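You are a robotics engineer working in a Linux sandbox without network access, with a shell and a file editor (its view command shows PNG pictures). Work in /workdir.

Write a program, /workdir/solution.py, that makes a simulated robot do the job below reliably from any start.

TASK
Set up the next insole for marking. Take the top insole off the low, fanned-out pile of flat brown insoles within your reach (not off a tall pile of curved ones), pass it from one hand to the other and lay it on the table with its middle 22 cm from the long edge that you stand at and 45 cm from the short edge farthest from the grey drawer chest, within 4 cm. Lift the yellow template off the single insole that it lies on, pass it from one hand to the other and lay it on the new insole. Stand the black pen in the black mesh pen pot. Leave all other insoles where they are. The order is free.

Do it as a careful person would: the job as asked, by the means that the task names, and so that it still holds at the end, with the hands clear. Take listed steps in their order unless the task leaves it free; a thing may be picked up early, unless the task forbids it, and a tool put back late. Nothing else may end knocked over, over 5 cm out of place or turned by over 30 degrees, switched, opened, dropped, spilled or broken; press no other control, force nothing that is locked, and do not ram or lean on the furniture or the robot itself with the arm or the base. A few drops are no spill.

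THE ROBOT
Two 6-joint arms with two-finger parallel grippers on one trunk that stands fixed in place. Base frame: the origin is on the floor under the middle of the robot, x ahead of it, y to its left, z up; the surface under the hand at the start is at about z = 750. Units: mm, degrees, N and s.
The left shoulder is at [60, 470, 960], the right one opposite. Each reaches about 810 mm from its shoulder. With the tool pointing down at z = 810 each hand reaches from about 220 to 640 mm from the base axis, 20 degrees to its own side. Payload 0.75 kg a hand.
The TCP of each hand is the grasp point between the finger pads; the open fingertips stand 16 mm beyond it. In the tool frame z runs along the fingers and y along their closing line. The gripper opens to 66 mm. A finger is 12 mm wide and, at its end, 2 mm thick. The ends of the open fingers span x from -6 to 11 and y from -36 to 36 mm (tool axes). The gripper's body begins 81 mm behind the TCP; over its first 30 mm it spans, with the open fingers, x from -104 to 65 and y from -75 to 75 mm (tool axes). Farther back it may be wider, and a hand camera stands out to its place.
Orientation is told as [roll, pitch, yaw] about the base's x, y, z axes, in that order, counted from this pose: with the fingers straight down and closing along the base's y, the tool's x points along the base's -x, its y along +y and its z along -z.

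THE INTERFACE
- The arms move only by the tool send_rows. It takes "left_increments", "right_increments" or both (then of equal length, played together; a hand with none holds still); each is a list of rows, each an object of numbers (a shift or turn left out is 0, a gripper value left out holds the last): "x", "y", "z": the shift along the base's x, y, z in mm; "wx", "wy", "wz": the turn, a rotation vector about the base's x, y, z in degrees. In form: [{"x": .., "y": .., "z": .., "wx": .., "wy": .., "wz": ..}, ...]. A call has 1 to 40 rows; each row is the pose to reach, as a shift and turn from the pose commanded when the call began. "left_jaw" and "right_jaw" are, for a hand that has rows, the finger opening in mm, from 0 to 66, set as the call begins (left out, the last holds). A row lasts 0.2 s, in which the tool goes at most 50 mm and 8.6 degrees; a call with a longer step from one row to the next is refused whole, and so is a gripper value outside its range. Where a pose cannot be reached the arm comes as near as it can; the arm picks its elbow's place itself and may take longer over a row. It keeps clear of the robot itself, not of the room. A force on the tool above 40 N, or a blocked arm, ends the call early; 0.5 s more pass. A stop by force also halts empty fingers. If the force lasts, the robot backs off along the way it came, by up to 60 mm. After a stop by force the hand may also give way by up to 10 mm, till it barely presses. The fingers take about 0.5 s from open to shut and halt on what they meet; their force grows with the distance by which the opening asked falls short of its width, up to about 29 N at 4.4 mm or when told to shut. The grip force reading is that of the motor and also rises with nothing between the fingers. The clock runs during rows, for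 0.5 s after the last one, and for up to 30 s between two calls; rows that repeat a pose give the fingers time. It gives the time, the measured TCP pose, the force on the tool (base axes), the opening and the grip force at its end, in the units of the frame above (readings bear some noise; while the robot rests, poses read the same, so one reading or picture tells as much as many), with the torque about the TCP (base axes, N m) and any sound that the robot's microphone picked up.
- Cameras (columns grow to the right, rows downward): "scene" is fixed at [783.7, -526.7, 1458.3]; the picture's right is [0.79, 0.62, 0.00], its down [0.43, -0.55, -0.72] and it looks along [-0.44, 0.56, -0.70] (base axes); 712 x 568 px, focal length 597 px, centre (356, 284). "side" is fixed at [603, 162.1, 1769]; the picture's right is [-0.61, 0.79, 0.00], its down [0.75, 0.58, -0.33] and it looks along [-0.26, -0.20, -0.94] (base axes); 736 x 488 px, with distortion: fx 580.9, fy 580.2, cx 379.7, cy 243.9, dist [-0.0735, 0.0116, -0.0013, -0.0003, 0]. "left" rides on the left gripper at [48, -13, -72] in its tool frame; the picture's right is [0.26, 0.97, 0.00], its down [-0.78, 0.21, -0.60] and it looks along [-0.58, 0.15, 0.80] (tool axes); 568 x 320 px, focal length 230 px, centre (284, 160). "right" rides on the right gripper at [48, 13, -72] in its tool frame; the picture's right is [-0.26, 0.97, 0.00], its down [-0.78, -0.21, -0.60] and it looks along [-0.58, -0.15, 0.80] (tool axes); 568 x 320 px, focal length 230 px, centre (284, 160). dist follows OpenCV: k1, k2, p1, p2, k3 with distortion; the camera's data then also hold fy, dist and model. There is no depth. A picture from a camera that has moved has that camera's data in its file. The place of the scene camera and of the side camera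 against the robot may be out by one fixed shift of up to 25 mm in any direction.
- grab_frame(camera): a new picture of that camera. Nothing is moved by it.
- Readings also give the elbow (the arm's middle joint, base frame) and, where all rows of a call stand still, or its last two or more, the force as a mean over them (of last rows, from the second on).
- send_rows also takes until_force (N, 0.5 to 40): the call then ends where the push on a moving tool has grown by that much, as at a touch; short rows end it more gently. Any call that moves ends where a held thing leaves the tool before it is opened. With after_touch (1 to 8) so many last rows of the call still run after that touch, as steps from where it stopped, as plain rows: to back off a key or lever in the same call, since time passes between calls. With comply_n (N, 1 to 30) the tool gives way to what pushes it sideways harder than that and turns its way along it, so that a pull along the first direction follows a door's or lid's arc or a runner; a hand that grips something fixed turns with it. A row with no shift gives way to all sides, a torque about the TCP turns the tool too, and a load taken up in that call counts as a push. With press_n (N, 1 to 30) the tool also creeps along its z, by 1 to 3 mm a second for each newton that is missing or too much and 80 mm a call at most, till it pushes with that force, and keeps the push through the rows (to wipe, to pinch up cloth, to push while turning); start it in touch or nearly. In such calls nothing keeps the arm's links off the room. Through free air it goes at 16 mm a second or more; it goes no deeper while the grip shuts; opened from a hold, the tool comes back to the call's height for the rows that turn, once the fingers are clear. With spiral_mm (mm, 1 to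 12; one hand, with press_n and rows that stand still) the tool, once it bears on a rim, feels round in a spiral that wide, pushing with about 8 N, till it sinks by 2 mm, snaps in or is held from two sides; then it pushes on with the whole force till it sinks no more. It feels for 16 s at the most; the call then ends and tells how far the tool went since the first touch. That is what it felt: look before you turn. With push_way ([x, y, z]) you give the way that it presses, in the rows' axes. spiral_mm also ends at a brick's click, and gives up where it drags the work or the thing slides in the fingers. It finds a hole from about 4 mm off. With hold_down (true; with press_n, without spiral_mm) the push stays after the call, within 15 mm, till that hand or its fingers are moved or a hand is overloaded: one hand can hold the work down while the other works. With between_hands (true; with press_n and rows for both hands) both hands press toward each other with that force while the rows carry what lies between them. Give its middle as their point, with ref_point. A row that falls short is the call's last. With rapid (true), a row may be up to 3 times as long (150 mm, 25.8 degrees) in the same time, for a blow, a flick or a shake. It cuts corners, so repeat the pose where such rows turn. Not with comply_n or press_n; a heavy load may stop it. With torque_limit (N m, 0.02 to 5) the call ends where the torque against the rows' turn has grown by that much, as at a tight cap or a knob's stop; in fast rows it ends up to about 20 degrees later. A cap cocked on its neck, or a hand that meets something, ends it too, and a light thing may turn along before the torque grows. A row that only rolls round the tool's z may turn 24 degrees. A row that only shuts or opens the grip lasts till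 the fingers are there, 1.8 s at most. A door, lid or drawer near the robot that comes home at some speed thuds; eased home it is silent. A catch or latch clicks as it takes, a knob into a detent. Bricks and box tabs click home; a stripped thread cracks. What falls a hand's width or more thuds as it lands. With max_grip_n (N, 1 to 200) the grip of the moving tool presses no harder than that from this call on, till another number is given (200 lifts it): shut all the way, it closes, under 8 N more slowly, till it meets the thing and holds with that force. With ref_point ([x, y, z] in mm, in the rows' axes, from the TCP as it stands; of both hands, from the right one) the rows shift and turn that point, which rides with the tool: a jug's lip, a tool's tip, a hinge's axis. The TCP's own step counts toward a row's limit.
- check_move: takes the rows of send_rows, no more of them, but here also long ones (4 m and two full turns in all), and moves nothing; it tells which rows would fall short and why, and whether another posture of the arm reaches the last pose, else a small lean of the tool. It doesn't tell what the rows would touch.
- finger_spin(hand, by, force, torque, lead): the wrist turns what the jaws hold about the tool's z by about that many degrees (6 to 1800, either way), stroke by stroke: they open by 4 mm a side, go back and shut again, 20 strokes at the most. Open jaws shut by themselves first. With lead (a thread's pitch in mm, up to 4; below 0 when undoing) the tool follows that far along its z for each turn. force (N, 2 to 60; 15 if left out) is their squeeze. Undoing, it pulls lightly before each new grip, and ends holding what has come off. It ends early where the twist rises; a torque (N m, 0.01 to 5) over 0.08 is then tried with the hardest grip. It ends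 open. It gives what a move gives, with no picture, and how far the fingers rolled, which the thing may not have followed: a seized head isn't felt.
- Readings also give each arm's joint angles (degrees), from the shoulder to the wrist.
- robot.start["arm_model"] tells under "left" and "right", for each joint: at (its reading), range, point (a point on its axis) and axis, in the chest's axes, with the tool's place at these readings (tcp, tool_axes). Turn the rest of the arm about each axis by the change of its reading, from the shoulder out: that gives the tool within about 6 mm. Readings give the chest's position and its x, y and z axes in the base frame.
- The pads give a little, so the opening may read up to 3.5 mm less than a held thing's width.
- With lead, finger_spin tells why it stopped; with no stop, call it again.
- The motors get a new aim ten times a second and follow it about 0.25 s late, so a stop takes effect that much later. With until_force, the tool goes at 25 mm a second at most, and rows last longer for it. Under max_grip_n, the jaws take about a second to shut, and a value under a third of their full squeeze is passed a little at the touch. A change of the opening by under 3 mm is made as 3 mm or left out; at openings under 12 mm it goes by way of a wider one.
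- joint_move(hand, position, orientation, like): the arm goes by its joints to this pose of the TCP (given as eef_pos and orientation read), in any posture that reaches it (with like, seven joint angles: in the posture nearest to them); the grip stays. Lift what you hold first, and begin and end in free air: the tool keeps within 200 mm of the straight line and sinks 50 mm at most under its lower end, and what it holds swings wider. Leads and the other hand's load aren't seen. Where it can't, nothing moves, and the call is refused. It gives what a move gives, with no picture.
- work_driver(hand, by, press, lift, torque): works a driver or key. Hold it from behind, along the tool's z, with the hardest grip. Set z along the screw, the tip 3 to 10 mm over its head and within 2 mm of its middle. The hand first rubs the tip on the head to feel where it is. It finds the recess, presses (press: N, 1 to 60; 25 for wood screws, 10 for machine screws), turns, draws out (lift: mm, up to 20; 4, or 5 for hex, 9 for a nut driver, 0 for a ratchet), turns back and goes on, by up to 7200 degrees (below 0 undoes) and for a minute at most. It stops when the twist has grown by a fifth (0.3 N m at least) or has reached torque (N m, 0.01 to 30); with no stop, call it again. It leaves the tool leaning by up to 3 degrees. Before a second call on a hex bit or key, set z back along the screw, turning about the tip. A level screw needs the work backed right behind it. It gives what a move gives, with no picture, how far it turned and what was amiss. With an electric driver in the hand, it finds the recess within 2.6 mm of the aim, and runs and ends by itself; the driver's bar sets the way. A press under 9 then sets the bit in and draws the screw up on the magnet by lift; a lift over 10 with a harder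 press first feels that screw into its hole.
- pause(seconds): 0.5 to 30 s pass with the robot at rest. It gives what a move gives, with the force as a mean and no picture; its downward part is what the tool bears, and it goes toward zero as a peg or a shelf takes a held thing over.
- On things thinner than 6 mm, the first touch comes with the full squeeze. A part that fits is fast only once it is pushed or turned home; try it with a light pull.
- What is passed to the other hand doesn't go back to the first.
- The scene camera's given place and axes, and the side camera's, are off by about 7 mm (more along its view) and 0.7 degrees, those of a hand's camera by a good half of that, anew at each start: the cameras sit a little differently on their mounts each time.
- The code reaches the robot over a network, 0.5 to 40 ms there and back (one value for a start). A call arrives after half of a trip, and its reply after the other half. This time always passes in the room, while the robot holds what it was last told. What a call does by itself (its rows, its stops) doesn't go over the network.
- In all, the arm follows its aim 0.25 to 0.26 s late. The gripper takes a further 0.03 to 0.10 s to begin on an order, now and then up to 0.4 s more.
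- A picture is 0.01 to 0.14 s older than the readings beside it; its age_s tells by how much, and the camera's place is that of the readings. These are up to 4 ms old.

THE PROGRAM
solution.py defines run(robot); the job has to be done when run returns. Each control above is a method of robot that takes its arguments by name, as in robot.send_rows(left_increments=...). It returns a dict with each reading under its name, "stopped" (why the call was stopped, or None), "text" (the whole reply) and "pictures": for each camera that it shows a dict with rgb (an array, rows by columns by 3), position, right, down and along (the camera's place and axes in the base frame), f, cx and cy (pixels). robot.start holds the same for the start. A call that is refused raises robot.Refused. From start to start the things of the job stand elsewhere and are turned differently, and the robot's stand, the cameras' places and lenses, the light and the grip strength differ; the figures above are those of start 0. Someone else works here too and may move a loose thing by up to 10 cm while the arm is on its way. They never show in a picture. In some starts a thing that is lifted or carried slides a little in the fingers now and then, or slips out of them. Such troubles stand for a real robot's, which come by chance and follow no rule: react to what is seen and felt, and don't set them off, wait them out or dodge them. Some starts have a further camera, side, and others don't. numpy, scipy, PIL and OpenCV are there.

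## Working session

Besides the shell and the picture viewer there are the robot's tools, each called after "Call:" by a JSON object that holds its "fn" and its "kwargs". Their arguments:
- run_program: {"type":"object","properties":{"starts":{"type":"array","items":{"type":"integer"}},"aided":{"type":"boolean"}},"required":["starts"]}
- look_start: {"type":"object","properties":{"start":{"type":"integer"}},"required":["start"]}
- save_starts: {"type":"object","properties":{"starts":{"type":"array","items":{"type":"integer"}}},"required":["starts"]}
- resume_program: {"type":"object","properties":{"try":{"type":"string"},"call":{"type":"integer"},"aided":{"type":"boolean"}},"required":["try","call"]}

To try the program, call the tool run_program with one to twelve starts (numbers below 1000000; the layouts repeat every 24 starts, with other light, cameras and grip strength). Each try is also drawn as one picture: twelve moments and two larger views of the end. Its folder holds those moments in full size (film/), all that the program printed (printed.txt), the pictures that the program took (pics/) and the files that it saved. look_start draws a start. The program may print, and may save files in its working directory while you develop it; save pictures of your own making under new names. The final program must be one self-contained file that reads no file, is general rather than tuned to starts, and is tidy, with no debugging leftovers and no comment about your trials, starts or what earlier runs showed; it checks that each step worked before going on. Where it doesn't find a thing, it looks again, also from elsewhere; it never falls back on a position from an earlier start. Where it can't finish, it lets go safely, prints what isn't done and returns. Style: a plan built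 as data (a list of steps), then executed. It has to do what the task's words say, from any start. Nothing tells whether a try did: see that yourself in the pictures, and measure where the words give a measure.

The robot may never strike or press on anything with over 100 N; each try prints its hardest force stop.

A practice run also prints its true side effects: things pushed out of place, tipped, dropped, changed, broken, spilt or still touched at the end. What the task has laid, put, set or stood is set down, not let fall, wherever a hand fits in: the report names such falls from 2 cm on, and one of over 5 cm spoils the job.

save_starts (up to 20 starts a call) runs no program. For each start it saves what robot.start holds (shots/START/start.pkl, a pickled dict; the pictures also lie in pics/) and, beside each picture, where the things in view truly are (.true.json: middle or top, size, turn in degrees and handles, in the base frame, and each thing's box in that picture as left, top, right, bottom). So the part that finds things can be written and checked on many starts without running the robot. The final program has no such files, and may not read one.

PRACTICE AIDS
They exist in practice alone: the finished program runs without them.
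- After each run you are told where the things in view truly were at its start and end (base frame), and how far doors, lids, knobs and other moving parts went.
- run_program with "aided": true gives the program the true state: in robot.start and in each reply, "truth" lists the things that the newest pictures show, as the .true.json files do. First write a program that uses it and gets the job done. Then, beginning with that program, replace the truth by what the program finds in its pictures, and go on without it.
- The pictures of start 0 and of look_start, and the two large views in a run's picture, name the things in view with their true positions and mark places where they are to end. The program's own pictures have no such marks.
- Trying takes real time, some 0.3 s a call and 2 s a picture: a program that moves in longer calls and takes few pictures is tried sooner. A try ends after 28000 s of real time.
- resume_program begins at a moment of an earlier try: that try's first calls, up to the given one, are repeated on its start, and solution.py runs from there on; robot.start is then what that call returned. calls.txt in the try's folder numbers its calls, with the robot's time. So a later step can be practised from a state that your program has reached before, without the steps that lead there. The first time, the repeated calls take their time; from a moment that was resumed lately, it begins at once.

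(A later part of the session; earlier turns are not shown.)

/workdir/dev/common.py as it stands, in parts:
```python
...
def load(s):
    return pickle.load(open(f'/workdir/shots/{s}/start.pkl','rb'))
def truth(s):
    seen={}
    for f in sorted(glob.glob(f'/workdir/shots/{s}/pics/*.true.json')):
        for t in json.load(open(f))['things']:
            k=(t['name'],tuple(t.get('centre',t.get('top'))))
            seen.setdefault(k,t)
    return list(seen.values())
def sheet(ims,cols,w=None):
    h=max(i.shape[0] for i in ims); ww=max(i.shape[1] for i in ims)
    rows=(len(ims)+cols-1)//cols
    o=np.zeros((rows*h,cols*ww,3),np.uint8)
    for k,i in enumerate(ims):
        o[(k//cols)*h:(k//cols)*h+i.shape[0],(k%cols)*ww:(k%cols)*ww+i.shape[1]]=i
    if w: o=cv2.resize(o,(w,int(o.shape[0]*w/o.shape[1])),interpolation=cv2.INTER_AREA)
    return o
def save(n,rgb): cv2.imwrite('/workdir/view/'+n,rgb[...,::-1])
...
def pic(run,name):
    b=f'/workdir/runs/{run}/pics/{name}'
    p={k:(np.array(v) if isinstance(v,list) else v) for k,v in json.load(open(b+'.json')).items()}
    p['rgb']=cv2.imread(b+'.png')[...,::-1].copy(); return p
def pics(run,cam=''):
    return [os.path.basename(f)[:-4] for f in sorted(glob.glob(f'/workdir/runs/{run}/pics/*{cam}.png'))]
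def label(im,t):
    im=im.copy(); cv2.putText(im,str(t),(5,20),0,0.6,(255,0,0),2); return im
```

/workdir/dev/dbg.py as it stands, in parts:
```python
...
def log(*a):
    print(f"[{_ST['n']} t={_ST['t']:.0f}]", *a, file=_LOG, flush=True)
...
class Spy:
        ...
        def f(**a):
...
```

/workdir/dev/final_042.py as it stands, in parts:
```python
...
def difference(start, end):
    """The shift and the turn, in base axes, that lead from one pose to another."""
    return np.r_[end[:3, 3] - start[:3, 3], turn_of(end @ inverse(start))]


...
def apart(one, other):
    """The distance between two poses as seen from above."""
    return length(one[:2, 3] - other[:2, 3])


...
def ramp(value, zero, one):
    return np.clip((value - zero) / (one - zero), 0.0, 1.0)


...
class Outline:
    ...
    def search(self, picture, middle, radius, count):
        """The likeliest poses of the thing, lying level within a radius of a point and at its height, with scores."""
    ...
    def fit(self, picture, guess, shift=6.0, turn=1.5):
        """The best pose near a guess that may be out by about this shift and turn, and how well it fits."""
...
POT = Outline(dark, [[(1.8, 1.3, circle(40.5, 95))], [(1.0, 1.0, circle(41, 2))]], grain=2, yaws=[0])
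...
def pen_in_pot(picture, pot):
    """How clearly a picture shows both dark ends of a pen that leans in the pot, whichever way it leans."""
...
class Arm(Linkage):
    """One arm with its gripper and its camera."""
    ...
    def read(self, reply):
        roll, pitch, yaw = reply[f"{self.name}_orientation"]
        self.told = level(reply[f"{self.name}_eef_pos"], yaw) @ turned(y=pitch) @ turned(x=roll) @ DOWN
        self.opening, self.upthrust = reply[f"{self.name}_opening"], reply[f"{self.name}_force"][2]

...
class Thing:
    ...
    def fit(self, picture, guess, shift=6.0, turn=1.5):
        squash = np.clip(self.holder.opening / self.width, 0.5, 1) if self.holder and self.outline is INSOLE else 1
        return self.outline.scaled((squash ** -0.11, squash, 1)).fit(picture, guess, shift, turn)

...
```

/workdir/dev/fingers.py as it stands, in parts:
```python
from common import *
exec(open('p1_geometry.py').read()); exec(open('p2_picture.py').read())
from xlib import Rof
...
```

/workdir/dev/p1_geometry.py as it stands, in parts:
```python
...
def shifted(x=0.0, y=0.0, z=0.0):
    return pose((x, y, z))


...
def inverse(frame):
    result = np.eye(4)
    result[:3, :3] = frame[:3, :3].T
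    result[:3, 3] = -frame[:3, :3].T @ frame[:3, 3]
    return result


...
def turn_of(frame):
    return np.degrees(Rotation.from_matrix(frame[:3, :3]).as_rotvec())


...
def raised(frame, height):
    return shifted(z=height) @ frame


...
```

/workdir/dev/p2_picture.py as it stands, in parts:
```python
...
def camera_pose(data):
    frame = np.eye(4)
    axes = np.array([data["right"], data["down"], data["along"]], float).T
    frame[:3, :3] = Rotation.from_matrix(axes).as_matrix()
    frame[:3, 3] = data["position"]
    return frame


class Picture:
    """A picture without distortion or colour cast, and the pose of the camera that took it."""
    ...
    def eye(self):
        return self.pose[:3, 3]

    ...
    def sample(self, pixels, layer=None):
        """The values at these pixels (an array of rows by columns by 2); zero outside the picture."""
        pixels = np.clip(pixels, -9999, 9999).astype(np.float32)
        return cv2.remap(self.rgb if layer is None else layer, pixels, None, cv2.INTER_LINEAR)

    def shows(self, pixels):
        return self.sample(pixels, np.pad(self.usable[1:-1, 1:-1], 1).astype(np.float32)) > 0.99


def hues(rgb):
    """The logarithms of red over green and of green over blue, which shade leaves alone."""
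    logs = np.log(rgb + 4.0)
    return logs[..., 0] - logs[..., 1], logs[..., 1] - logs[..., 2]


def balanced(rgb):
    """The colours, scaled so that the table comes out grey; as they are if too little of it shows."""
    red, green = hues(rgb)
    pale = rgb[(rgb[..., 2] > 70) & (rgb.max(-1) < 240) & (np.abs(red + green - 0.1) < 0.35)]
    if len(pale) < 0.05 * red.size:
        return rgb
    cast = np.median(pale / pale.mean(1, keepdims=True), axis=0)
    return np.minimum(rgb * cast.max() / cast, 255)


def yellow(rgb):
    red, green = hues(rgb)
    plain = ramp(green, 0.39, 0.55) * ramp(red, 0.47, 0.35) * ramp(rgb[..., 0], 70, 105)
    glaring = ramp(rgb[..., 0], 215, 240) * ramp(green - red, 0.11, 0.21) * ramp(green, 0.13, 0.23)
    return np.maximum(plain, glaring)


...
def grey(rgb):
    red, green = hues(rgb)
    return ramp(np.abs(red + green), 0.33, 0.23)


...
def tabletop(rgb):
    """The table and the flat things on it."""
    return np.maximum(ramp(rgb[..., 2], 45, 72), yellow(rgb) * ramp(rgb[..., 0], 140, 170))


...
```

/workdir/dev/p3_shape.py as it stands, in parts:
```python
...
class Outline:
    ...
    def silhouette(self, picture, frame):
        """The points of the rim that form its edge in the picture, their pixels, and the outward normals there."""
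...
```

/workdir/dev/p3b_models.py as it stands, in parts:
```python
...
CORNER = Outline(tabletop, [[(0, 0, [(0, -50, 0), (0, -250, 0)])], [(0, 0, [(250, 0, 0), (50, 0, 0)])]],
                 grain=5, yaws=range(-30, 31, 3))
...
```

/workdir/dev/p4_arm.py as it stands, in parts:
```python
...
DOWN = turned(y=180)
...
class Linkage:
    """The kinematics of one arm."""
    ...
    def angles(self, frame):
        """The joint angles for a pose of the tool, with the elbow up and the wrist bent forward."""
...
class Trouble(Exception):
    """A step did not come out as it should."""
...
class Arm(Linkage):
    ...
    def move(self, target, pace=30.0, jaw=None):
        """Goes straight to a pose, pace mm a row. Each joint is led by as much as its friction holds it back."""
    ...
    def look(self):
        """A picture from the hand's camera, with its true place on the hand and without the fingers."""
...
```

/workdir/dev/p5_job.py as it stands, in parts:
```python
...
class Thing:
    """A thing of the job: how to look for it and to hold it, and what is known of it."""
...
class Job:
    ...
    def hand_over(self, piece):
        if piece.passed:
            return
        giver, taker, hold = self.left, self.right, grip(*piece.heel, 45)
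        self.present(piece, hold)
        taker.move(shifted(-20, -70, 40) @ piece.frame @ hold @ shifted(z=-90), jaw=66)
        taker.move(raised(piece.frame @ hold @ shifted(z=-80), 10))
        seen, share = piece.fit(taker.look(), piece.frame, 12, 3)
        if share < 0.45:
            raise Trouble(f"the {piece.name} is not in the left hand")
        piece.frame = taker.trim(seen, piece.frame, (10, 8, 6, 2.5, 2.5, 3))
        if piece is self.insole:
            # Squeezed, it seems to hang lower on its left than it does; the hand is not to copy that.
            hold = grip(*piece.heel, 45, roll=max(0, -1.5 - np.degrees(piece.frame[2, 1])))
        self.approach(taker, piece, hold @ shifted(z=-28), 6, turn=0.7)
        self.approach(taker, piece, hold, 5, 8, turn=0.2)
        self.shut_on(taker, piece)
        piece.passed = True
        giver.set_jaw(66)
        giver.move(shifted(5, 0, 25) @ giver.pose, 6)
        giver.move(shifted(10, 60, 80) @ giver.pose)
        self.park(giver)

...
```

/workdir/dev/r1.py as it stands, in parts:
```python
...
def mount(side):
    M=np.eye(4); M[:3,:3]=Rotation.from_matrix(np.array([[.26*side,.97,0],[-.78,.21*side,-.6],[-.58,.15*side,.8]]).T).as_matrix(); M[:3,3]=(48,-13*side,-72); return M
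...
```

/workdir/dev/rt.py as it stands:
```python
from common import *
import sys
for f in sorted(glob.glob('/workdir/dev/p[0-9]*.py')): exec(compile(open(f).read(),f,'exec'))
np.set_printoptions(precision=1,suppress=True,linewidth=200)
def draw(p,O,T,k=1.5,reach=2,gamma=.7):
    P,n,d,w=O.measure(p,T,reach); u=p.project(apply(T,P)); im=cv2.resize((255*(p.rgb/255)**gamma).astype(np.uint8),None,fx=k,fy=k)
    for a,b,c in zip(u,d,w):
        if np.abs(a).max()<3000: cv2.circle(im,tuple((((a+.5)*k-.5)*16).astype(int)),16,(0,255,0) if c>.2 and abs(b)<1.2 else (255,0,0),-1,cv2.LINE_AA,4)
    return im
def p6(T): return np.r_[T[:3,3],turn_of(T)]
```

View /workdir/view/z.png

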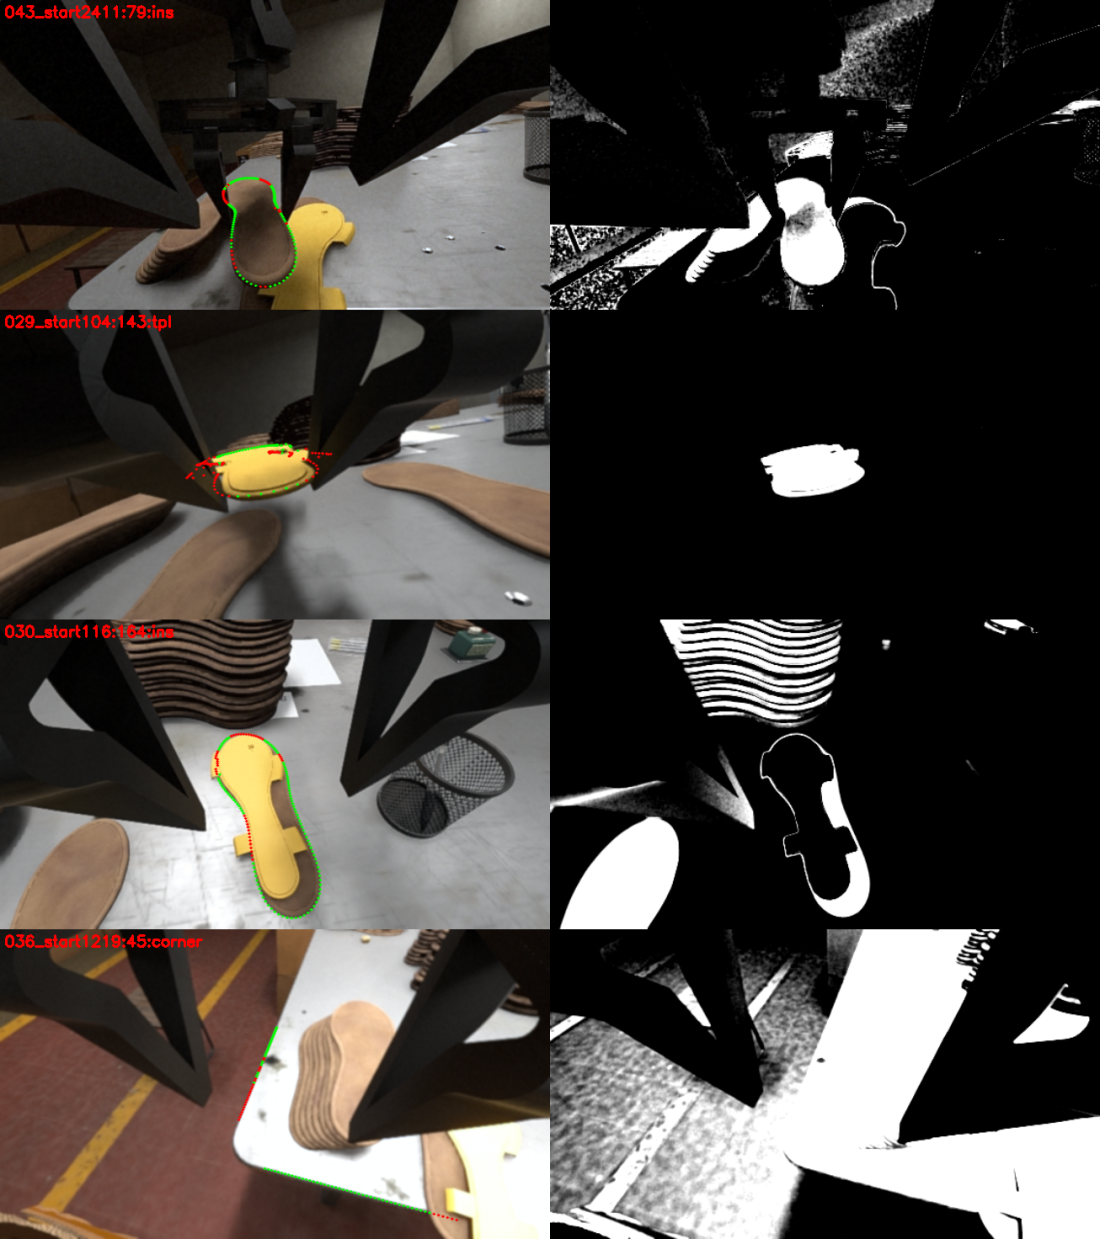

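```bash
cd /workdir/dev && cat > y8.py <<'EOF'
from rt import *
from multiprocessing import Pool
def one(run):
    F,M,PICS=pickle.load(open(run+'/fits.pkl','rb'))
    fs=[f for f in F if f[0]=='corner']
    if not fs: return None
    _,num,raw,P,us,g,T,q,pts=max(fs,key=lambda f:f[7])
    return os.path.basename(run),raw,P,us,T,[f[5] for f in fs if f[1]==num]
runs=[r for p in ('024','025','026','027','028','029','030','031','033','036','041','043') for r in sorted(glob.glob(f'/workdir/runs/{p}_*')) if os.path.exists(r+'/fits.pkl')]
with Pool(2) as P: R=[r for r in P.map(one,runs) if r]
R=list({r[0].split('start')[1]:r for r in R}.values())
pickle.dump(R,open('corners.pkl','wb'))
I,O=[],[]
for run,raw,P,us,T,gs in R:
    p=Picture(raw); p.pose=P; p.usable=us
    _,px,nr=CORNER.silhouette(p,T)
    for k,L in ((-3,I),(3,O)):
        u=(px+k*nr)[None]; L.append(p.sample(u)[0][p.shows(u)[0]])
print(len(R))
for t,L in (('in',I),('out',O)):
    a=np.vstack(L); r,g=hues(a); Q=[0.5,2,10,25,50,75,90,98,99.5]
    print(t,'B',np.percentile(a[:,2],Q),'r-g',np.round(100*np.percentile(r-g,Q)),'r+g',np.round(100*np.percentile(r+g,Q)))
a=np.vstack(O); a=a[a[:,2]>45]; r,g=hues(a); print(len(a)/len(np.vstack(O)),'r-g',np.round(100*np.percentile(r-g,Q)),'r',np.round(100*np.percentile(r,Q)))
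print(sorted([(round(float(np.percentile(o[:,2],75))),r[0]) for o,r in zip(O,R)])[-8:])
print(sorted([(round(float(np.percentile(o[:,2],50))),r[0]) for o,r in zip(I,R)])[:8])
EOF
python3 y8.py
```

```text
57
in B [ 17.5  31.8  99.  145.6 170.7 202.9 240.3 255.  255. ] r-g [-48. -10.  -2.  -1.  -0.   0.   1.   2.   3.] r+g [ -4.  -3.  -2.  -1.  -0.   1.   3.  69. 108.]
out B [ 15.5  19.1  25.1  30.4  37.1  44.7  54.6  82.7 102.7] r-g [-2. -1.  5.  9. 25. 30. 33. 36. 39.] r+g [ 3.  8. 16. 26. 47. 56. 62. 67. 71.]
0.24372230428360414 r-g [-3. -2. -0.  9. 26. 29. 32. 34. 35.] r [ 6.  9. 18. 22. 37. 41. 44. 47. 48.]
[(54, '029_start112'), (54, '036_start1221'), (54, '043_start2409'), (57, '029_start110'), (57, '030_start114'), (62, '041_start4'), (63, '028_start14'), (68, '036_start1219')]
[(125, '030_start113'), (131, '030_start121'), (133, '036_start1211'), (140, '029_start111'), (141, '030_start117'), (144, '030_start118'), (144, '036_start1213'), (149, '028_start13')]
```

```bash
cd /workdir/dev && python3 - <<'EOF'
s=open('p2_picture.py').read()
s=s.replace('''    """The table and the flat things on it."""
    return np.maximum(ramp(rgb[..., 2], 45, 72), yellow(rgb) * ramp(rgb[..., 0], 140, 170))
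''','''    """The table and the flat things on it, but not the red floor."""
    red, green = hues(rgb)
    light = ramp(rgb[..., 2], 45, 72) * ramp(red - green, 0.22, 0.12)
    return np.maximum(light, yellow(rgb) * ramp(rgb[..., 0], 140, 170))
''')
open('p2_picture.py','w').write(s)
EOF
cat > y9.py <<'EOF'
import rt as new, types, sys, re
from common import *
from multiprocessing import Pool
old=types.ModuleType('old'); sys.modules['old']=old; exec(compile(open('final_042.py').read(),'old','exec'),old.__dict__)
cv2.setNumThreads(1)
def one(r):
    run,raw,P,us,T,gs=r; res=[]
    for m in (old,new):
        p=m.Picture(raw); p.pose=P; p.usable=us
        res.append(max((m.CORNER.fit(p,g,15,4) for g in gs),key=lambda a:a[1]))
    return run,res[0][1],res[1][1],new.difference(res[0][0],res[1][0])
with Pool(2) as P: R=P.map(one,pickle.load(open('corners.pkl','rb')))
for r in sorted(R,key=lambda r:min(r[1],r[2]))[:8]: print(r[0],'%.2f %.2f'%r[1:3],r[3])
print(np.abs([r[3] for r in R]).max(0))
EOF
python3 y9.py; ls /workdir/shots/0/pics; python3 -c "
from common import *
print([ (t['name'],t.get('centre')) for t in truth(0)][:40])"
```

```text
036_start1219 0.84 0.93 [-0.4 -0.3 -0.2 -0.   0.   0.1]
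030_start120 0.90 0.91 [ 1.7  4.  -8.6 -1.  -0.2 -0.2]
028_start19 0.90 0.90 [ 0.7  1.  -2.6  0.1 -0.1 -0. ]
041_start3 0.90 0.90 [ 0.  0.  0. -0.  0. -0.]
028_start22 0.90 0.91 [ 0.  -0.1 -0.   0.1 -0.1  0. ]
036_start1213 0.90 0.90 [ 0. -0.  0.  0. -0. -0.]
036_start1203 0.90 0.90 [-0.  0.  0.  0. -0. -0.]
030_start122 0.90 0.91 [-1.   0.1 -0.5 -0.7  0.6  0.2]
[ 1.8  4.  10.5  1.3  0.7  0.3]
000_left.json
000_left.png
000_left.true.json
000_right.json
000_right.png
000_right.true.json
000_scene.json
000_scene.png
000_scene.true.json
000_side.json
000_side.png
000_side.true.json
[('right insole', [410.0, 261.0, 796.0]), ('table marking spot', None), ('left marking template', [315.0, 125.0, 759.0]), ('pen', [324.0, -92.0, 755.0]), ('pen pot', [584.0, -209.0, 799.0]), ('left insole', [351.0, 147.0, 755.0]), ('left insole', [410.0, 264.0, 790.0]), ('left insole', [410.0, 269.0, 784.0]), ('left insole', [410.0, 276.0, 778.0]), ('left insole', [410.0, 283.0, 773.0]), ('left insole', [410.0, 290.0, 767.0]), ('left insole', [410.0, 297.0, 761.0]), ('left insole', [410.0, 304.0, 756.0]), ('wedge insole', [687.0, 12.0, 812.0]), ('wedge insole', [700.0, 9.0, 835.0]), ('wedge insole', [694.0, 14.0, 820.0])]
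```

```bash
cd /workdir/dev && cat > y10.py <<'EOF'
import rt as new, types, sys, re
from common import *
from multiprocessing import Pool
old=types.ModuleType('old'); sys.modules['old']=old; exec(compile(open('final_042.py').read(),'old','exec'),old.__dict__)
cv2.setNumThreads(1)
def one(run):
    s=int(run.split('start')[1])%24; T={}
    for t in truth(s):
        if t.get('centre'): T.setdefault(t['name'],np.array(t['centre']))
    ins=max((t['centre'] for t in truth(s) if t['name']=='right insole'),key=lambda c:c[2]); ins=np.array(ins)
    names=[pics(run,c)[1] for c in ('side','scene') if len(pics(run,c))>1]
    out={}
    for k,m in (('old',old),('new',new)):
        P=[m.Picture(pic(run,n)) for n in names]
        for nm,O,side,h,reach,c in (('ins',m.INSOLE,1,790,640,ins),('tpl',m.TEMPLATE,1,752,640,T['left marking template']),('pen',m.PEN,-1,750,700,T['pen']),('pot',m.POT,-1,750,850,T['pen pot']),('corner',m.CORNER,1,750,640,ins+(-160,139,0))):
            found=[x for p in P for x in O.search(p,np.r_[60,470*side,h],reach,3)]; seen=[]
            for f,sc in sorted(found,key=lambda a:-a[1]):
                if all(m.apart(f,o)>50 for o,_ in seen): seen.append((f,sc))
            rk=[(i,sc) for i,(f,sc) in enumerate(seen) if np.hypot(*(f[:2,3]-c[:2]))<60]
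            out[k,nm]=rk[0] if rk else (9,0)
    return run,out
runs=[os.path.basename(r) for p in ('030','036','040','042') for r in sorted(glob.glob(f'/workdir/runs/{p}_*'))]
with Pool(2) as P: R=P.map(one,runs,1)
for nm in ('ins','tpl','pen','pot','corner'):
    for k in ('old','new'):
        a=np.array([o[k,nm] for _,o in R]); print(nm,k,np.bincount(a[:,0].astype(int),minlength=10),np.round(100*np.percentile(a[:,1],[0,10,50])))
    print([(r[4:],o['old',nm][0],o['new',nm][0]) for r,o in R if o['old',nm][0]!=o['new',nm][0]])
EOF
time python3 y10.py
```

```text
ins old [48  0  0  0  0  0  0  0  0  0] [46. 57. 58.]
ins new [48  0  0  0  0  0  0  0  0  0] [57. 57. 58.]
[]
tpl old [48  0  0  0  0  0  0  0  0  0] [86. 90. 93.]
tpl new [48  0  0  0  0  0  0  0  0  0] [89. 91. 93.]
[]
pen old [48  0  0  0  0  0  0  0  0  0] [80. 83. 89.]
pen new [48  0  0  0  0  0  0  0  0  0] [80. 83. 89.]
[]
pot old [48  0  0  0  0  0  0  0  0  0] [55. 58. 65.]
pot new [48  0  0  0  0  0  0  0  0  0] [55. 58. 66.]
[]
corner old [48  0  0  0  0  0  0  0  0  0] [58. 86. 89.]
corner new [48  0  0  0  0  0  0  0  0  0] [59. 85. 88.]
[]
real	4m38.487s
user	8m55.939s
sys	0m4.495s
```

```bash
cd /workdir/dev && python3 - <<'EOF'
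s=open('p2_picture.py').read()
a=s.index('def balanced(rgb):'); b=s.index('def yellow(rgb):')
s=s[:a]+'''def balanced(rgb):
    """The colours, scaled so that the table, the least warm of the light things, comes out grey."""
    red, green = hues(rgb)
    warmth = red + green
    pale = (rgb[..., 2] > 70) & (rgb.max(-1) < 240) & (warmth < 0.45) & (red - green < 0.15)
    if pale.mean() < 0.04:
        return rgb
    table = rgb[pale & (warmth < np.percentile(warmth[pale], 20) + 0.12)]
    cast = np.median(table / table.mean(1, keepdims=True), axis=0)
    return np.minimum(rgb * cast.max() / cast, 255)


'''+s[b:]
open('p2_picture.py','w').write(s)
EOF
cat > y11.py <<'EOF'
from rt import *
from multiprocessing import Pool
cv2.setNumThreads(1)
def est(rgb):
    rgb=cv2.GaussianBlur(rgb.astype(np.float32),(0,0),0.6)[::3,::3]; rgb[0,0]=50
    b=balanced(rgb)
    if b is rgb: return np.nan,np.nan
    l=-np.log(b[0,0]/50); return l[0]-l[1],l[1]-l[2]
def one(run):
    out={}
    for n in pics(run):
        out.setdefault(n.split('_')[1],[]).append((n,est(cv2.imread(f'/workdir/runs/{run}/pics/{n}.png')[...,::-1])))
    res=[]
    for c,v in out.items():
        a=np.array([x[1] for x in v]); m=np.nanmedian(a,0)
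        res+=[(float(np.abs(e-m).sum()),run,n) for (n,_),e in zip(v,a)]
    return res
runs=[os.path.basename(r) for p in ('025','027','029','030','031','036','039','040','041','042') for r in sorted(glob.glob(f'/workdir/runs/{p}_*'))]
with Pool(2) as P: R=sum(P.map(one,runs),[])
print(len(R),'unbalanced:',[r[1:] for r in R if np.isnan(r[0])])
print([(round(r[0],3),)+r[1:] for r in sorted(r for r in R if not np.isnan(r[0]))[-8:]])
EOF
time python3 y11.py 2>&1 | tail -5
cat > y12.py <<'EOF'
import rt as new, types, sys, re
from common import *
from multiprocessing import Pool
old=types.ModuleType('old'); sys.modules['old']=old; exec(compile(open('final_042.py').read(),'old','exec'),old.__dict__)
cv2.setNumThreads(1)
def one(run):
    F,M,PICS=pickle.load(open(run+'/fits.pkl','rb')); out=[]
    for m_ in re.finditer(r'pen_in_pot pic (\d+) (\S+)',open(run+'/log.txt').read()):
        n=int(m_[1]); _,num,raw,P,us,g,T,q,pts=[f for f in F if f[1]==n and f[0]=='pot'][-1]; v=[]
        for m in (old,new):
            p=m.Picture(raw); p.pose=P; p.usable=us; v.append(m.pen_in_pot(p,m.POT.fit(p,g)[0]))
        out.append(v)
    return out
def cal(s):
    class R: start=load(s)
    return [[m.Arm(R,h).mount_share for m in (old,new)]+list(new.difference(old.Arm(R,h).mount,new.Arm(R,h).mount)) for h in ('left','right')]
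runs=[r for p in ('036','041','043') for r in sorted(glob.glob(f'/workdir/runs/{p}_*'))]
with Pool(2) as P: a=np.array(sum(P.map(one,runs,1),[])); c=np.array(sum(P.map(cal,range(24)),[]))
print('pen',len(a),np.round(100*a[np.argsort(a[:,0])][:8]).T,np.abs(a[:,0]-a[:,1]).max())
print('cal',np.round(100*np.percentile(c[:,:2],[0,10,50],axis=0)).T,(c[:,1]-c[:,0]).min(),np.abs(c[c[:,0]>.8,2:]).max(0))
EOF
time python3 y12.py
```

```text
/workdir/dev/y11.py:15: RuntimeWarning: All-NaN slice encountered
  a=np.array([x[1] for x in v]); m=np.nanmedian(a,0)
6188 unbalanced: [('025_start4', '000_left'), ('027_start14', '000_left'), ('030_start114', '000_left'), ('031_start1214', '000_left'), ('036_start1215', '000_left'), ('036_start1219', '000_left'), ('039_start1219', '000_left'), ('040_start2404', '000_left'), ('040_start2418', '000_left'), ('041_start4', '000_left'), ('042_start2415', '000_left'), ('042_start2419', '000_left')]
[(0.023, '027_start14', '014_right'), (0.024, '029_start110', '000_left'), (0.025, '025_start9', '018_right'), (0.027, '040_start2422', '014_right'), (0.028, '025_start9', '016_right'), (0.033, '025_start9', '014_right'), (0.039, '036_start1207', '000_left'), (0.057, '029_start111', '000_left')]
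pen 42 [[ 2.  3. 12. 13. 14. 20. 23. 30.]
 [ 3.  4. 12. 13. 15. 20. 23. 30.]] 0.05331401030222571
cal [[50. 88. 98.]
 [50. 88. 98.]] 0.0 [0. 0. 0. 0. 0. 0.]
real	0m57.953s
user	1m36.247s
sys	0m7.081s

real	0m38.523s
user	1m7.238s
sys	0m6.574s
```

```bash
cd /workdir/dev && python3 - <<'EOF'
s=open('p5_job.py').read()
old='''        taker.move(raised(piece.frame @ hold @ shifted(z=-80), 10))
        seen, share = piece.fit(taker.look(), piece.frame, 12, 3)
        if share < 0.45:
            raise Trouble(f"the {piece.name} is not in the left hand")
'''
new='''        for aside, height in ((0, 10), (-25, 35)):
            taker.move(shifted(0, aside, height) @ piece.frame @ hold @ shifted(z=-80))
            seen, share = piece.fit(taker.look(), piece.frame, 12, 3)
            if share > 0.45:
                break
        else:
            raise Trouble(f"the {piece.name} is not to be seen in the left hand")
'''
assert old in s
open('p5_job.py','w').write(s.replace(old,new))
EOF
cat build.sh; cat > inj3.py <<'EOF'

_tf = Thing.fit; _seen = set()
def _tf2(self, picture, guess, shift=6.0, turn=1.5):
    T, q = _tf(self, picture, guess, shift, turn)
    if (shift, turn) == (12, 3) and self.name not in _seen:
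        _seen.add(self.name); log("INJECT miss", q); return T, 0.0
    return T, q
Thing.fit = _tf2
EOF
./build.sh ""; cat ../runs/042_start2409/printed.txt; sed -n 78,112p ../runs/042_start2409/calls.txt | cut -c1-200
```

```text
#!/bin/bash
cd /workdir/dev
if [ "$1" = final ]; then cat p[0-9]*.py > ../solution.py; else cat p[0-9]*.py $1 dbg.py > ../solution.py; fi
python3 -m py_compile ../solution.py && rm -rf ../__pycache__
Trying to lay the insole on the marking place: the right hand has not got where it was sent
All done.
78 121.2 s send_rows
79 123.3 s send_rows
80 124.7 s send_rows
81 124.7 s grab_frame
82 129.4 s send_rows
83 131.2 s send_rows
84 131.2 s grab_frame
85 132.4 s send_rows
86 132.4 s grab_frame
87 133.5 s send_rows
88 133.6 s grab_frame
89 134.8 s send_rows
90 134.8 s grab_frame
91 135.9 s send_rows
92 136.0 s grab_frame
93 137.2 s send_rows
94 139.3 s send_rows
95 141.4 s send_rows
96 144.0 s send_rows
97 145.6 s send_rows
98 149.8 s send_rows
99 151.9 s send_rows
100 153.2 s send_rows
101 154.6 s send_rows
102 156.0 s send_rows
103 156.1 s grab_frame
104 160.8 s send_rows
105 162.6 s send_rows
106 162.6 s grab_frame
107 164.4 s send_rows
108 164.4 s grab_frame
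109 166.6 s send_rows
110 166.6 s grab_frame
111 170.0 s send_rows
112 172.8 s send_rows
```

Call:
{"fn": "run_program", "kwargs": {"starts": [2411], "aided": true}}

```text
start 2411: the program ran to its end; ended at 248 s after 163 calls; force stops 0; side effects: none; picture: runs/044_start2411/film.png
truly, at the start (base frame, mm): right insole middle [510.0, 161.0, 796.0], turned 0.0 degrees; table marking spot top [600.0, -120.0, 750.0], turned -90.0 degrees; left marking template middle [415.0, 25.0, 759.0], turned -5.0 degrees; pen middle [424.0, -192.0, 755.0], turned -63.0 degrees; pen pot middle [556.0, -324.0, 799.0], turned -87.0 degrees; left insole middle [451.0, 47.0, 755.0], turned -3.0 degrees; left insole middle [510.0, 164.0, 790.0], turned 0.0 degrees; left insole middle [510.0, 169.0, 784.0], turned 0.0 degrees; left insole middle [510.0, 176.0, 778.0], turned 0.0 degrees; left insole middle [510.0, 183.0, 773.0], turned 0.0 degrees; left insole middle [510.0, 190.0, 767.0], turned 0.0 degrees; left insole middle [510.0, 197.0, 761.0], turned 0.0 degrees; left insole middle [510.0, 204.0, 756.0], turned 0.0 degrees
truly, at the end (base frame, mm): right insole middle [564.0, -165.0, 756.0], turned 11.0 degrees; table marking spot top [600.0, -120.0, 750.0], turned -90.0 degrees; left marking template middle [568.0, -162.0, 760.0], turned 9.0 degrees; pen middle [574.0, -334.0, 823.0], turned -29.0 degrees; pen pot middle [556.0, -324.0, 799.0], turned -87.0 degrees; left insole middle [450.0, 40.0, 755.0], turned -1.0 degrees; wedge insole middle [787.0, -88.0, 812.0], turned -102.0 degrees; wedge insole middle [776.0, -82.0, 790.0], turned -100.0 degrees; wedge insole middle [783.0, -81.0, 797.0], turned -101.0 degrees; wedge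 insole middle [800.0, -91.0, 835.0], turned -103.0 degrees; wedge insole middle [794.0, -86.0, 820.0], turned -101.0 degrees; wedge insole middle [772.0, -71.0, 774.0], turned -98.0 degrees; wedge insole middle [790.0, -84.0, 805.0], turned -98.0 degrees; wedge insole middle [802.0, -94.0, 828.0], turned -100.0 degrees; wedge insole middle [780.0, -79.0, 782.0], turned -96.0 degrees; wedge insole middle [809.0, -97.0, 842.0], turned -103.0 degrees
All done.
calls 163 pics 53 t 246.9
```

```bash
cd /workdir/dev && grep -n "hand_over insole" -A30 ../runs/044_start2411/log.txt | cut -c1-150 | sed -n 11,30p; cat > y13.py <<'EOF'
from rt import *
run='042_start2409'; L=Linkage('right')
st=pic(run,'000_right'); mount=np.eye(4); mount[:3,:3]=Rotation.from_matrix(np.array([[-0.26,0.97,0],[-0.78,-0.21,-0.6],[-0.58,-0.15,0.8]]).T).as_matrix(); mount[:3,3]=48,13,-72
ims=[]
for n in ('084','086','088','090','092','106','108','110'):
    p=pic(run,n+'_right'); T=camera_pose(p)@inverse(mount); print(n,np.r_[T[:3,3],turn_of(T@DOWN)],L.angles(T))
    ims.append(label(np.ascontiguousarray(p['rgb'][::-1,::-1]),n))
save('z.png',sheet(ims[:6],3,1500))
EOF
python3 y13.py
```

```text
124-[80 t=120]   tip -0.1
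125-[81 t=125] r move 397 -> [236.  -21.3 927.5   4.6 -45.1   9.3] err [  0.3  -1.3 -10.2  -1.5  -0.   -0. ] F [0.1, -15.8, 0.6] op 65.9
126-[82 t=127] r move 82 -> [263.   50.  890.4   4.6 -45.1   9.3] err [-1.2 -0.6 -7.6 -0.5 -0.2 -0.1] F [-2.4, -19.5, 1.3] op 65.9
127-[83 t=127]   truth ins(425,82,814 y11 t4) tem(415,25,759 y-5 t3) pen(574,-334,823 y-29 t67) pot(556,-324,799 y-87 t0)
128-[83 t=127]   fit ins pic 83 [423.4  85.4 801.9   3.1   1.7   9.7] d [  0.3   5.1 -11.2   2.3   2.1  -0.4] q=0.76
129-[83 t=127]   trim [-0.3 -5.1 11.2 -2.3 -2.1  0.4] left [-2.2 -4.2  6.4 -1.9 -1.5  0.5] skew [-1.   1.  -2.   2.5  3.4 -0.6]
130-[84 t=129] r move 61 -> [302.1  61.1 839.7   6.4 -43.8   8. ] err [-0.4 -2.7 -1.3 -0.4  0.1  0.1] F [-4.1, -17.2, 4.5] op 65.9
131-[85 t=129]   fit ins pic 85 [429.6  85.  806.    3.2   0.5   9.4] d [ 4.3  0.5 -0.6  0.5 -0.5 -0.2] q=0.74
132-[85 t=129]   rel [-122.6   -3.7   17.3   -0.7  -44.2    0.5]
133-[86 t=131] r move 32 -> [325.2  65.9 817.9   6.8 -44.4   7.7] err [-1.  -1.5 -0.8  0.1  0.4 -0.1] F [-4.9, -17.3, 4.9] op 65.9
134-[87 t=131]   truth ins(425,82,813 y11 t4) tem(415,25,759 y-5 t3) pen(574,-334,823 y-29 t67) pot(556,-324,799 y-87 t0)
135-[87 t=131]   fit ins pic 87 [426.3  84.4 805.6   3.3   0.3   9.4] d [-3.3 -0.6 -0.5  0.1 -0.1 -0. ] q=0.47
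136-[87 t=131]   rel [-95.5  -2.5  -3.6  -0.  -44.5  -0.1]
137-[88 t=134] r jaw 0 -> 39.6 15.8 moved [ 0.1  2.   0.5  0.2 -0.3  0.3]
138-[89 t=136] l jaw 66 -> 65.9 0.1 moved [-0.3  1.6 -4.3  0.2  0.3  0.3]
139-[90 t=138] l move 25 -> [385.4  70.9 850.4   8.3   6.5  10.4] err [ 2.1 -4.4  1.3 -0.2 -0.3 -0.2] F [0.5, -1.6, -9.1] op 65.9
140-[91 t=140] l move 100 -> [397.5 126.5 931.7   8.1   6.2  10.2] err [ 2.4 -1.6  1.9 -0.5 -0.1  0.3] F [18.3, -17.8, -1.0] op 65.9
141-[92 t=144] l move 294 -> [ 320.8  400.1 1000.    -0.    -0.   -15. ] err [-0.4 -0.8 13.  -1.2 -0.1  0.3] F [11.7, -4.9, 0.9] op 65.9
142-[92 t=144] == lay_insole
143-[93 t=144]   truth ins(426,82,810 y11 t4) tem(415,25,759 y-5 t3) pen(574,-334,823 y-29 t67) pot(556,-324,799 y-87 t0)Traceback (most recent call last):
  File "/workdir/dev/y13.py", line 6, in <module>
    p=pic(run,n+'_right'); T=camera_pose(p)@inverse(mount); print(n,np.r_[T[:3,3],turn_of(T@DOWN)],L.angles(T))
  File "/workdir/dev/common.py", line 35, in pic
    p={k:(np.array(v) if isinstance(v,list) else v) for k,v in json.load(open(b+'.json')).items()}
                                                                         ~~~~^^^^^^^^^^^
FileNotFoundError: [Errno 2] No such file or directory: '/workdir/runs/042_start2409/pics/084_right.json'
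```

View /workdir/view/z.png

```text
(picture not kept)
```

```bash
cd /workdir/dev && python3 - <<'EOF'
from rt import *
run='042_start2409'; L=Linkage('right')
mount=np.eye(4); mount[:3,:3]=Rotation.from_matrix(np.array([[-0.26,0.97,0],[-0.78,-0.21,-0.6],[-0.58,-0.15,0.8]]).T).as_matrix(); mount[:3,3]=48,13,-72
ims=[]
print(pics(run))
for n in [n for n in pics(run,'right') if 80<int(n[:3])<116]:
    p=pic(run,n); T=camera_pose(p)@inverse(mount); print(n,np.r_[T[:3,3],turn_of(T@DOWN)],L.angles(T))
    ims.append(label(np.ascontiguousarray(p['rgb'][::-1,::-1]),n))
save('z.png',sheet(ims[:9],3,1500))
EOF
```

```text
['000_left', '000_right', '000_scene', '000_side', '004_side', '005_scene', '007_right', '010_side', '011_scene', '014_right', '016_right', '018_right', '021_right', '034_right', '037_right', '053_right', '054_right', '057_side', '058_scene', '060_left', '061_scene', '063_side', '064_scene', '066_left', '069_left', '071_left', '073_left', '076_left', '078_left', '086_left', '094_left', '099_left', '103_right', '105_right', '107_right', '109_right', '111_right', '124_left', '128_right', '130_right', '132_right', '140_right', '144_right', '155_right', '157_side', '158_scene', '160_left', '162_left', '164_left', '167_left', '169_left', '174_left', '181_left', '184_right', '187_right', '189_right', '196_right', '199_right', '201_right', '214_right', '215_right', '218_right', '219_right']
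103_right [241.6  22.4 852.2  11.2 -57.7  21.9] [ 86.6  34.5 101.8 -83.4  50.2 125.3]
105_right [251.8  27.4 843.4  12.2 -57.8  20.4] [ 85.4  36.5 100.3 -85.1  49.4 127.8]
107_right [251.9  27.7 843.5  12.3 -57.8  20.4] [ 85.4  36.5 100.3 -85.1  49.4 127.8]
109_right [251.8  28.4 843.4  12.3 -57.8  20.3] [ 85.4  36.6 100.1 -85.1  49.4 127.8]
111_right [251.9  28.6 843.4  12.3 -57.8  20.3] [ 85.4  36.6 100.1 -85.1  49.4 127.8]
```

View /workdir/view/z.png

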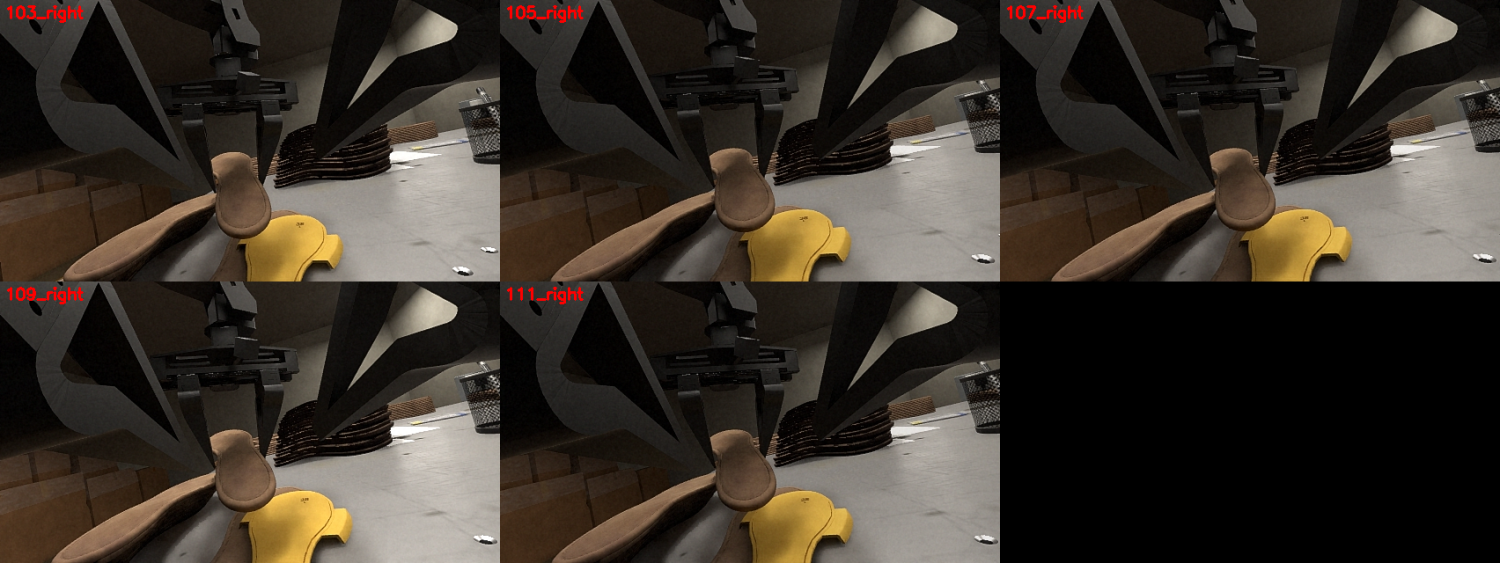

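```bash
cd /workdir/dev && python3 - <<'EOF'
from rt import *
run='042_start2409'; L=Linkage('left')
mount=np.eye(4); mount[:3,:3]=Rotation.from_matrix(np.array([[0.26,0.97,0],[-0.78,0.21,-0.6],[-0.58,0.15,0.8]]).T).as_matrix(); mount[:3,3]=48,-13,-72
ims=[]
for n in ['086_left','094_left','099_left','124_left']:
    p=pic(run,n); T=camera_pose(p)@inverse(mount); print(n,np.r_[T[:3,3],turn_of(T@DOWN)])
    ims.append(label(np.ascontiguousarray(p['rgb'][::-1,::-1]),n))
for n in ['128_right','132_right']: ims.append(label(np.ascontiguousarray(pic(run,n)['rgb'][::-1,::-1]),n))
save('z.png',sheet(ims,3,1500))
import re
for s in range(24):
    T=truth(s); i=max((t['centre'] for t in T if t['name']=='right insole'),key=lambda c:c[2])
    fs=glob.glob(f'/workdir/runs/036_start{1200+s}/log.txt')+glob.glob(f'/workdir/runs/031_start{1200+s}/log.txt')
    L=open(fs[0]).read(); m=re.search(r'== hand_over insole.*?fit ins pic \d+ \[(.*?)\]',L,re.S); m2=re.search(r'== hand_over template.*?fit tpl pic \d+ \[(.*?)\]',L,re.S)
    print(s,i[:2],m[1],'|',m2[1])
EOF
grep -h "tip " ../runs/03[6-9]_*/log.txt ../runs/04*/log.txt | awk '{print $NF}' | sort -n | awk '{a[NR]=$1} END{print NR; for(i=1;i<=6;i++) printf "%s ",a[i]; print ""; for(i=NR-40;i<=NR;i++) printf "%s ",a[i]}'
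```

```text
086_left [367.3 158.9 807.2   7.7   6.9   1.5]
094_left [381.4  62.3 829.8   6.2   7.3  21.5]
099_left [379.3  60.9 830.2   7.6   5.4  21.2]
124_left [380.4  63.1 835.5   7.7   8.2  20.3]
129
-3.5 -1.0 -0.9 -0.5 -0.4 -0.4 
0.8 0.9 0.9 0.9 0.9 1.0 1.0 1.0 1.0 1.1 1.1 1.1 1.1 1.1 1.2 1.2 1.2 1.2 1.4 1.4 1.5 1.7 1.8 2.2 2.2 2.8 2.8 3.1 3.2 4.0 4.1 4.8 7.7 8.1 9.5 10.6 12.8 13.9 16.4 19.0 19.6 Traceback (most recent call last):
  File "<stdin>", line 14, in <module>
IndexError: list index out of range
```

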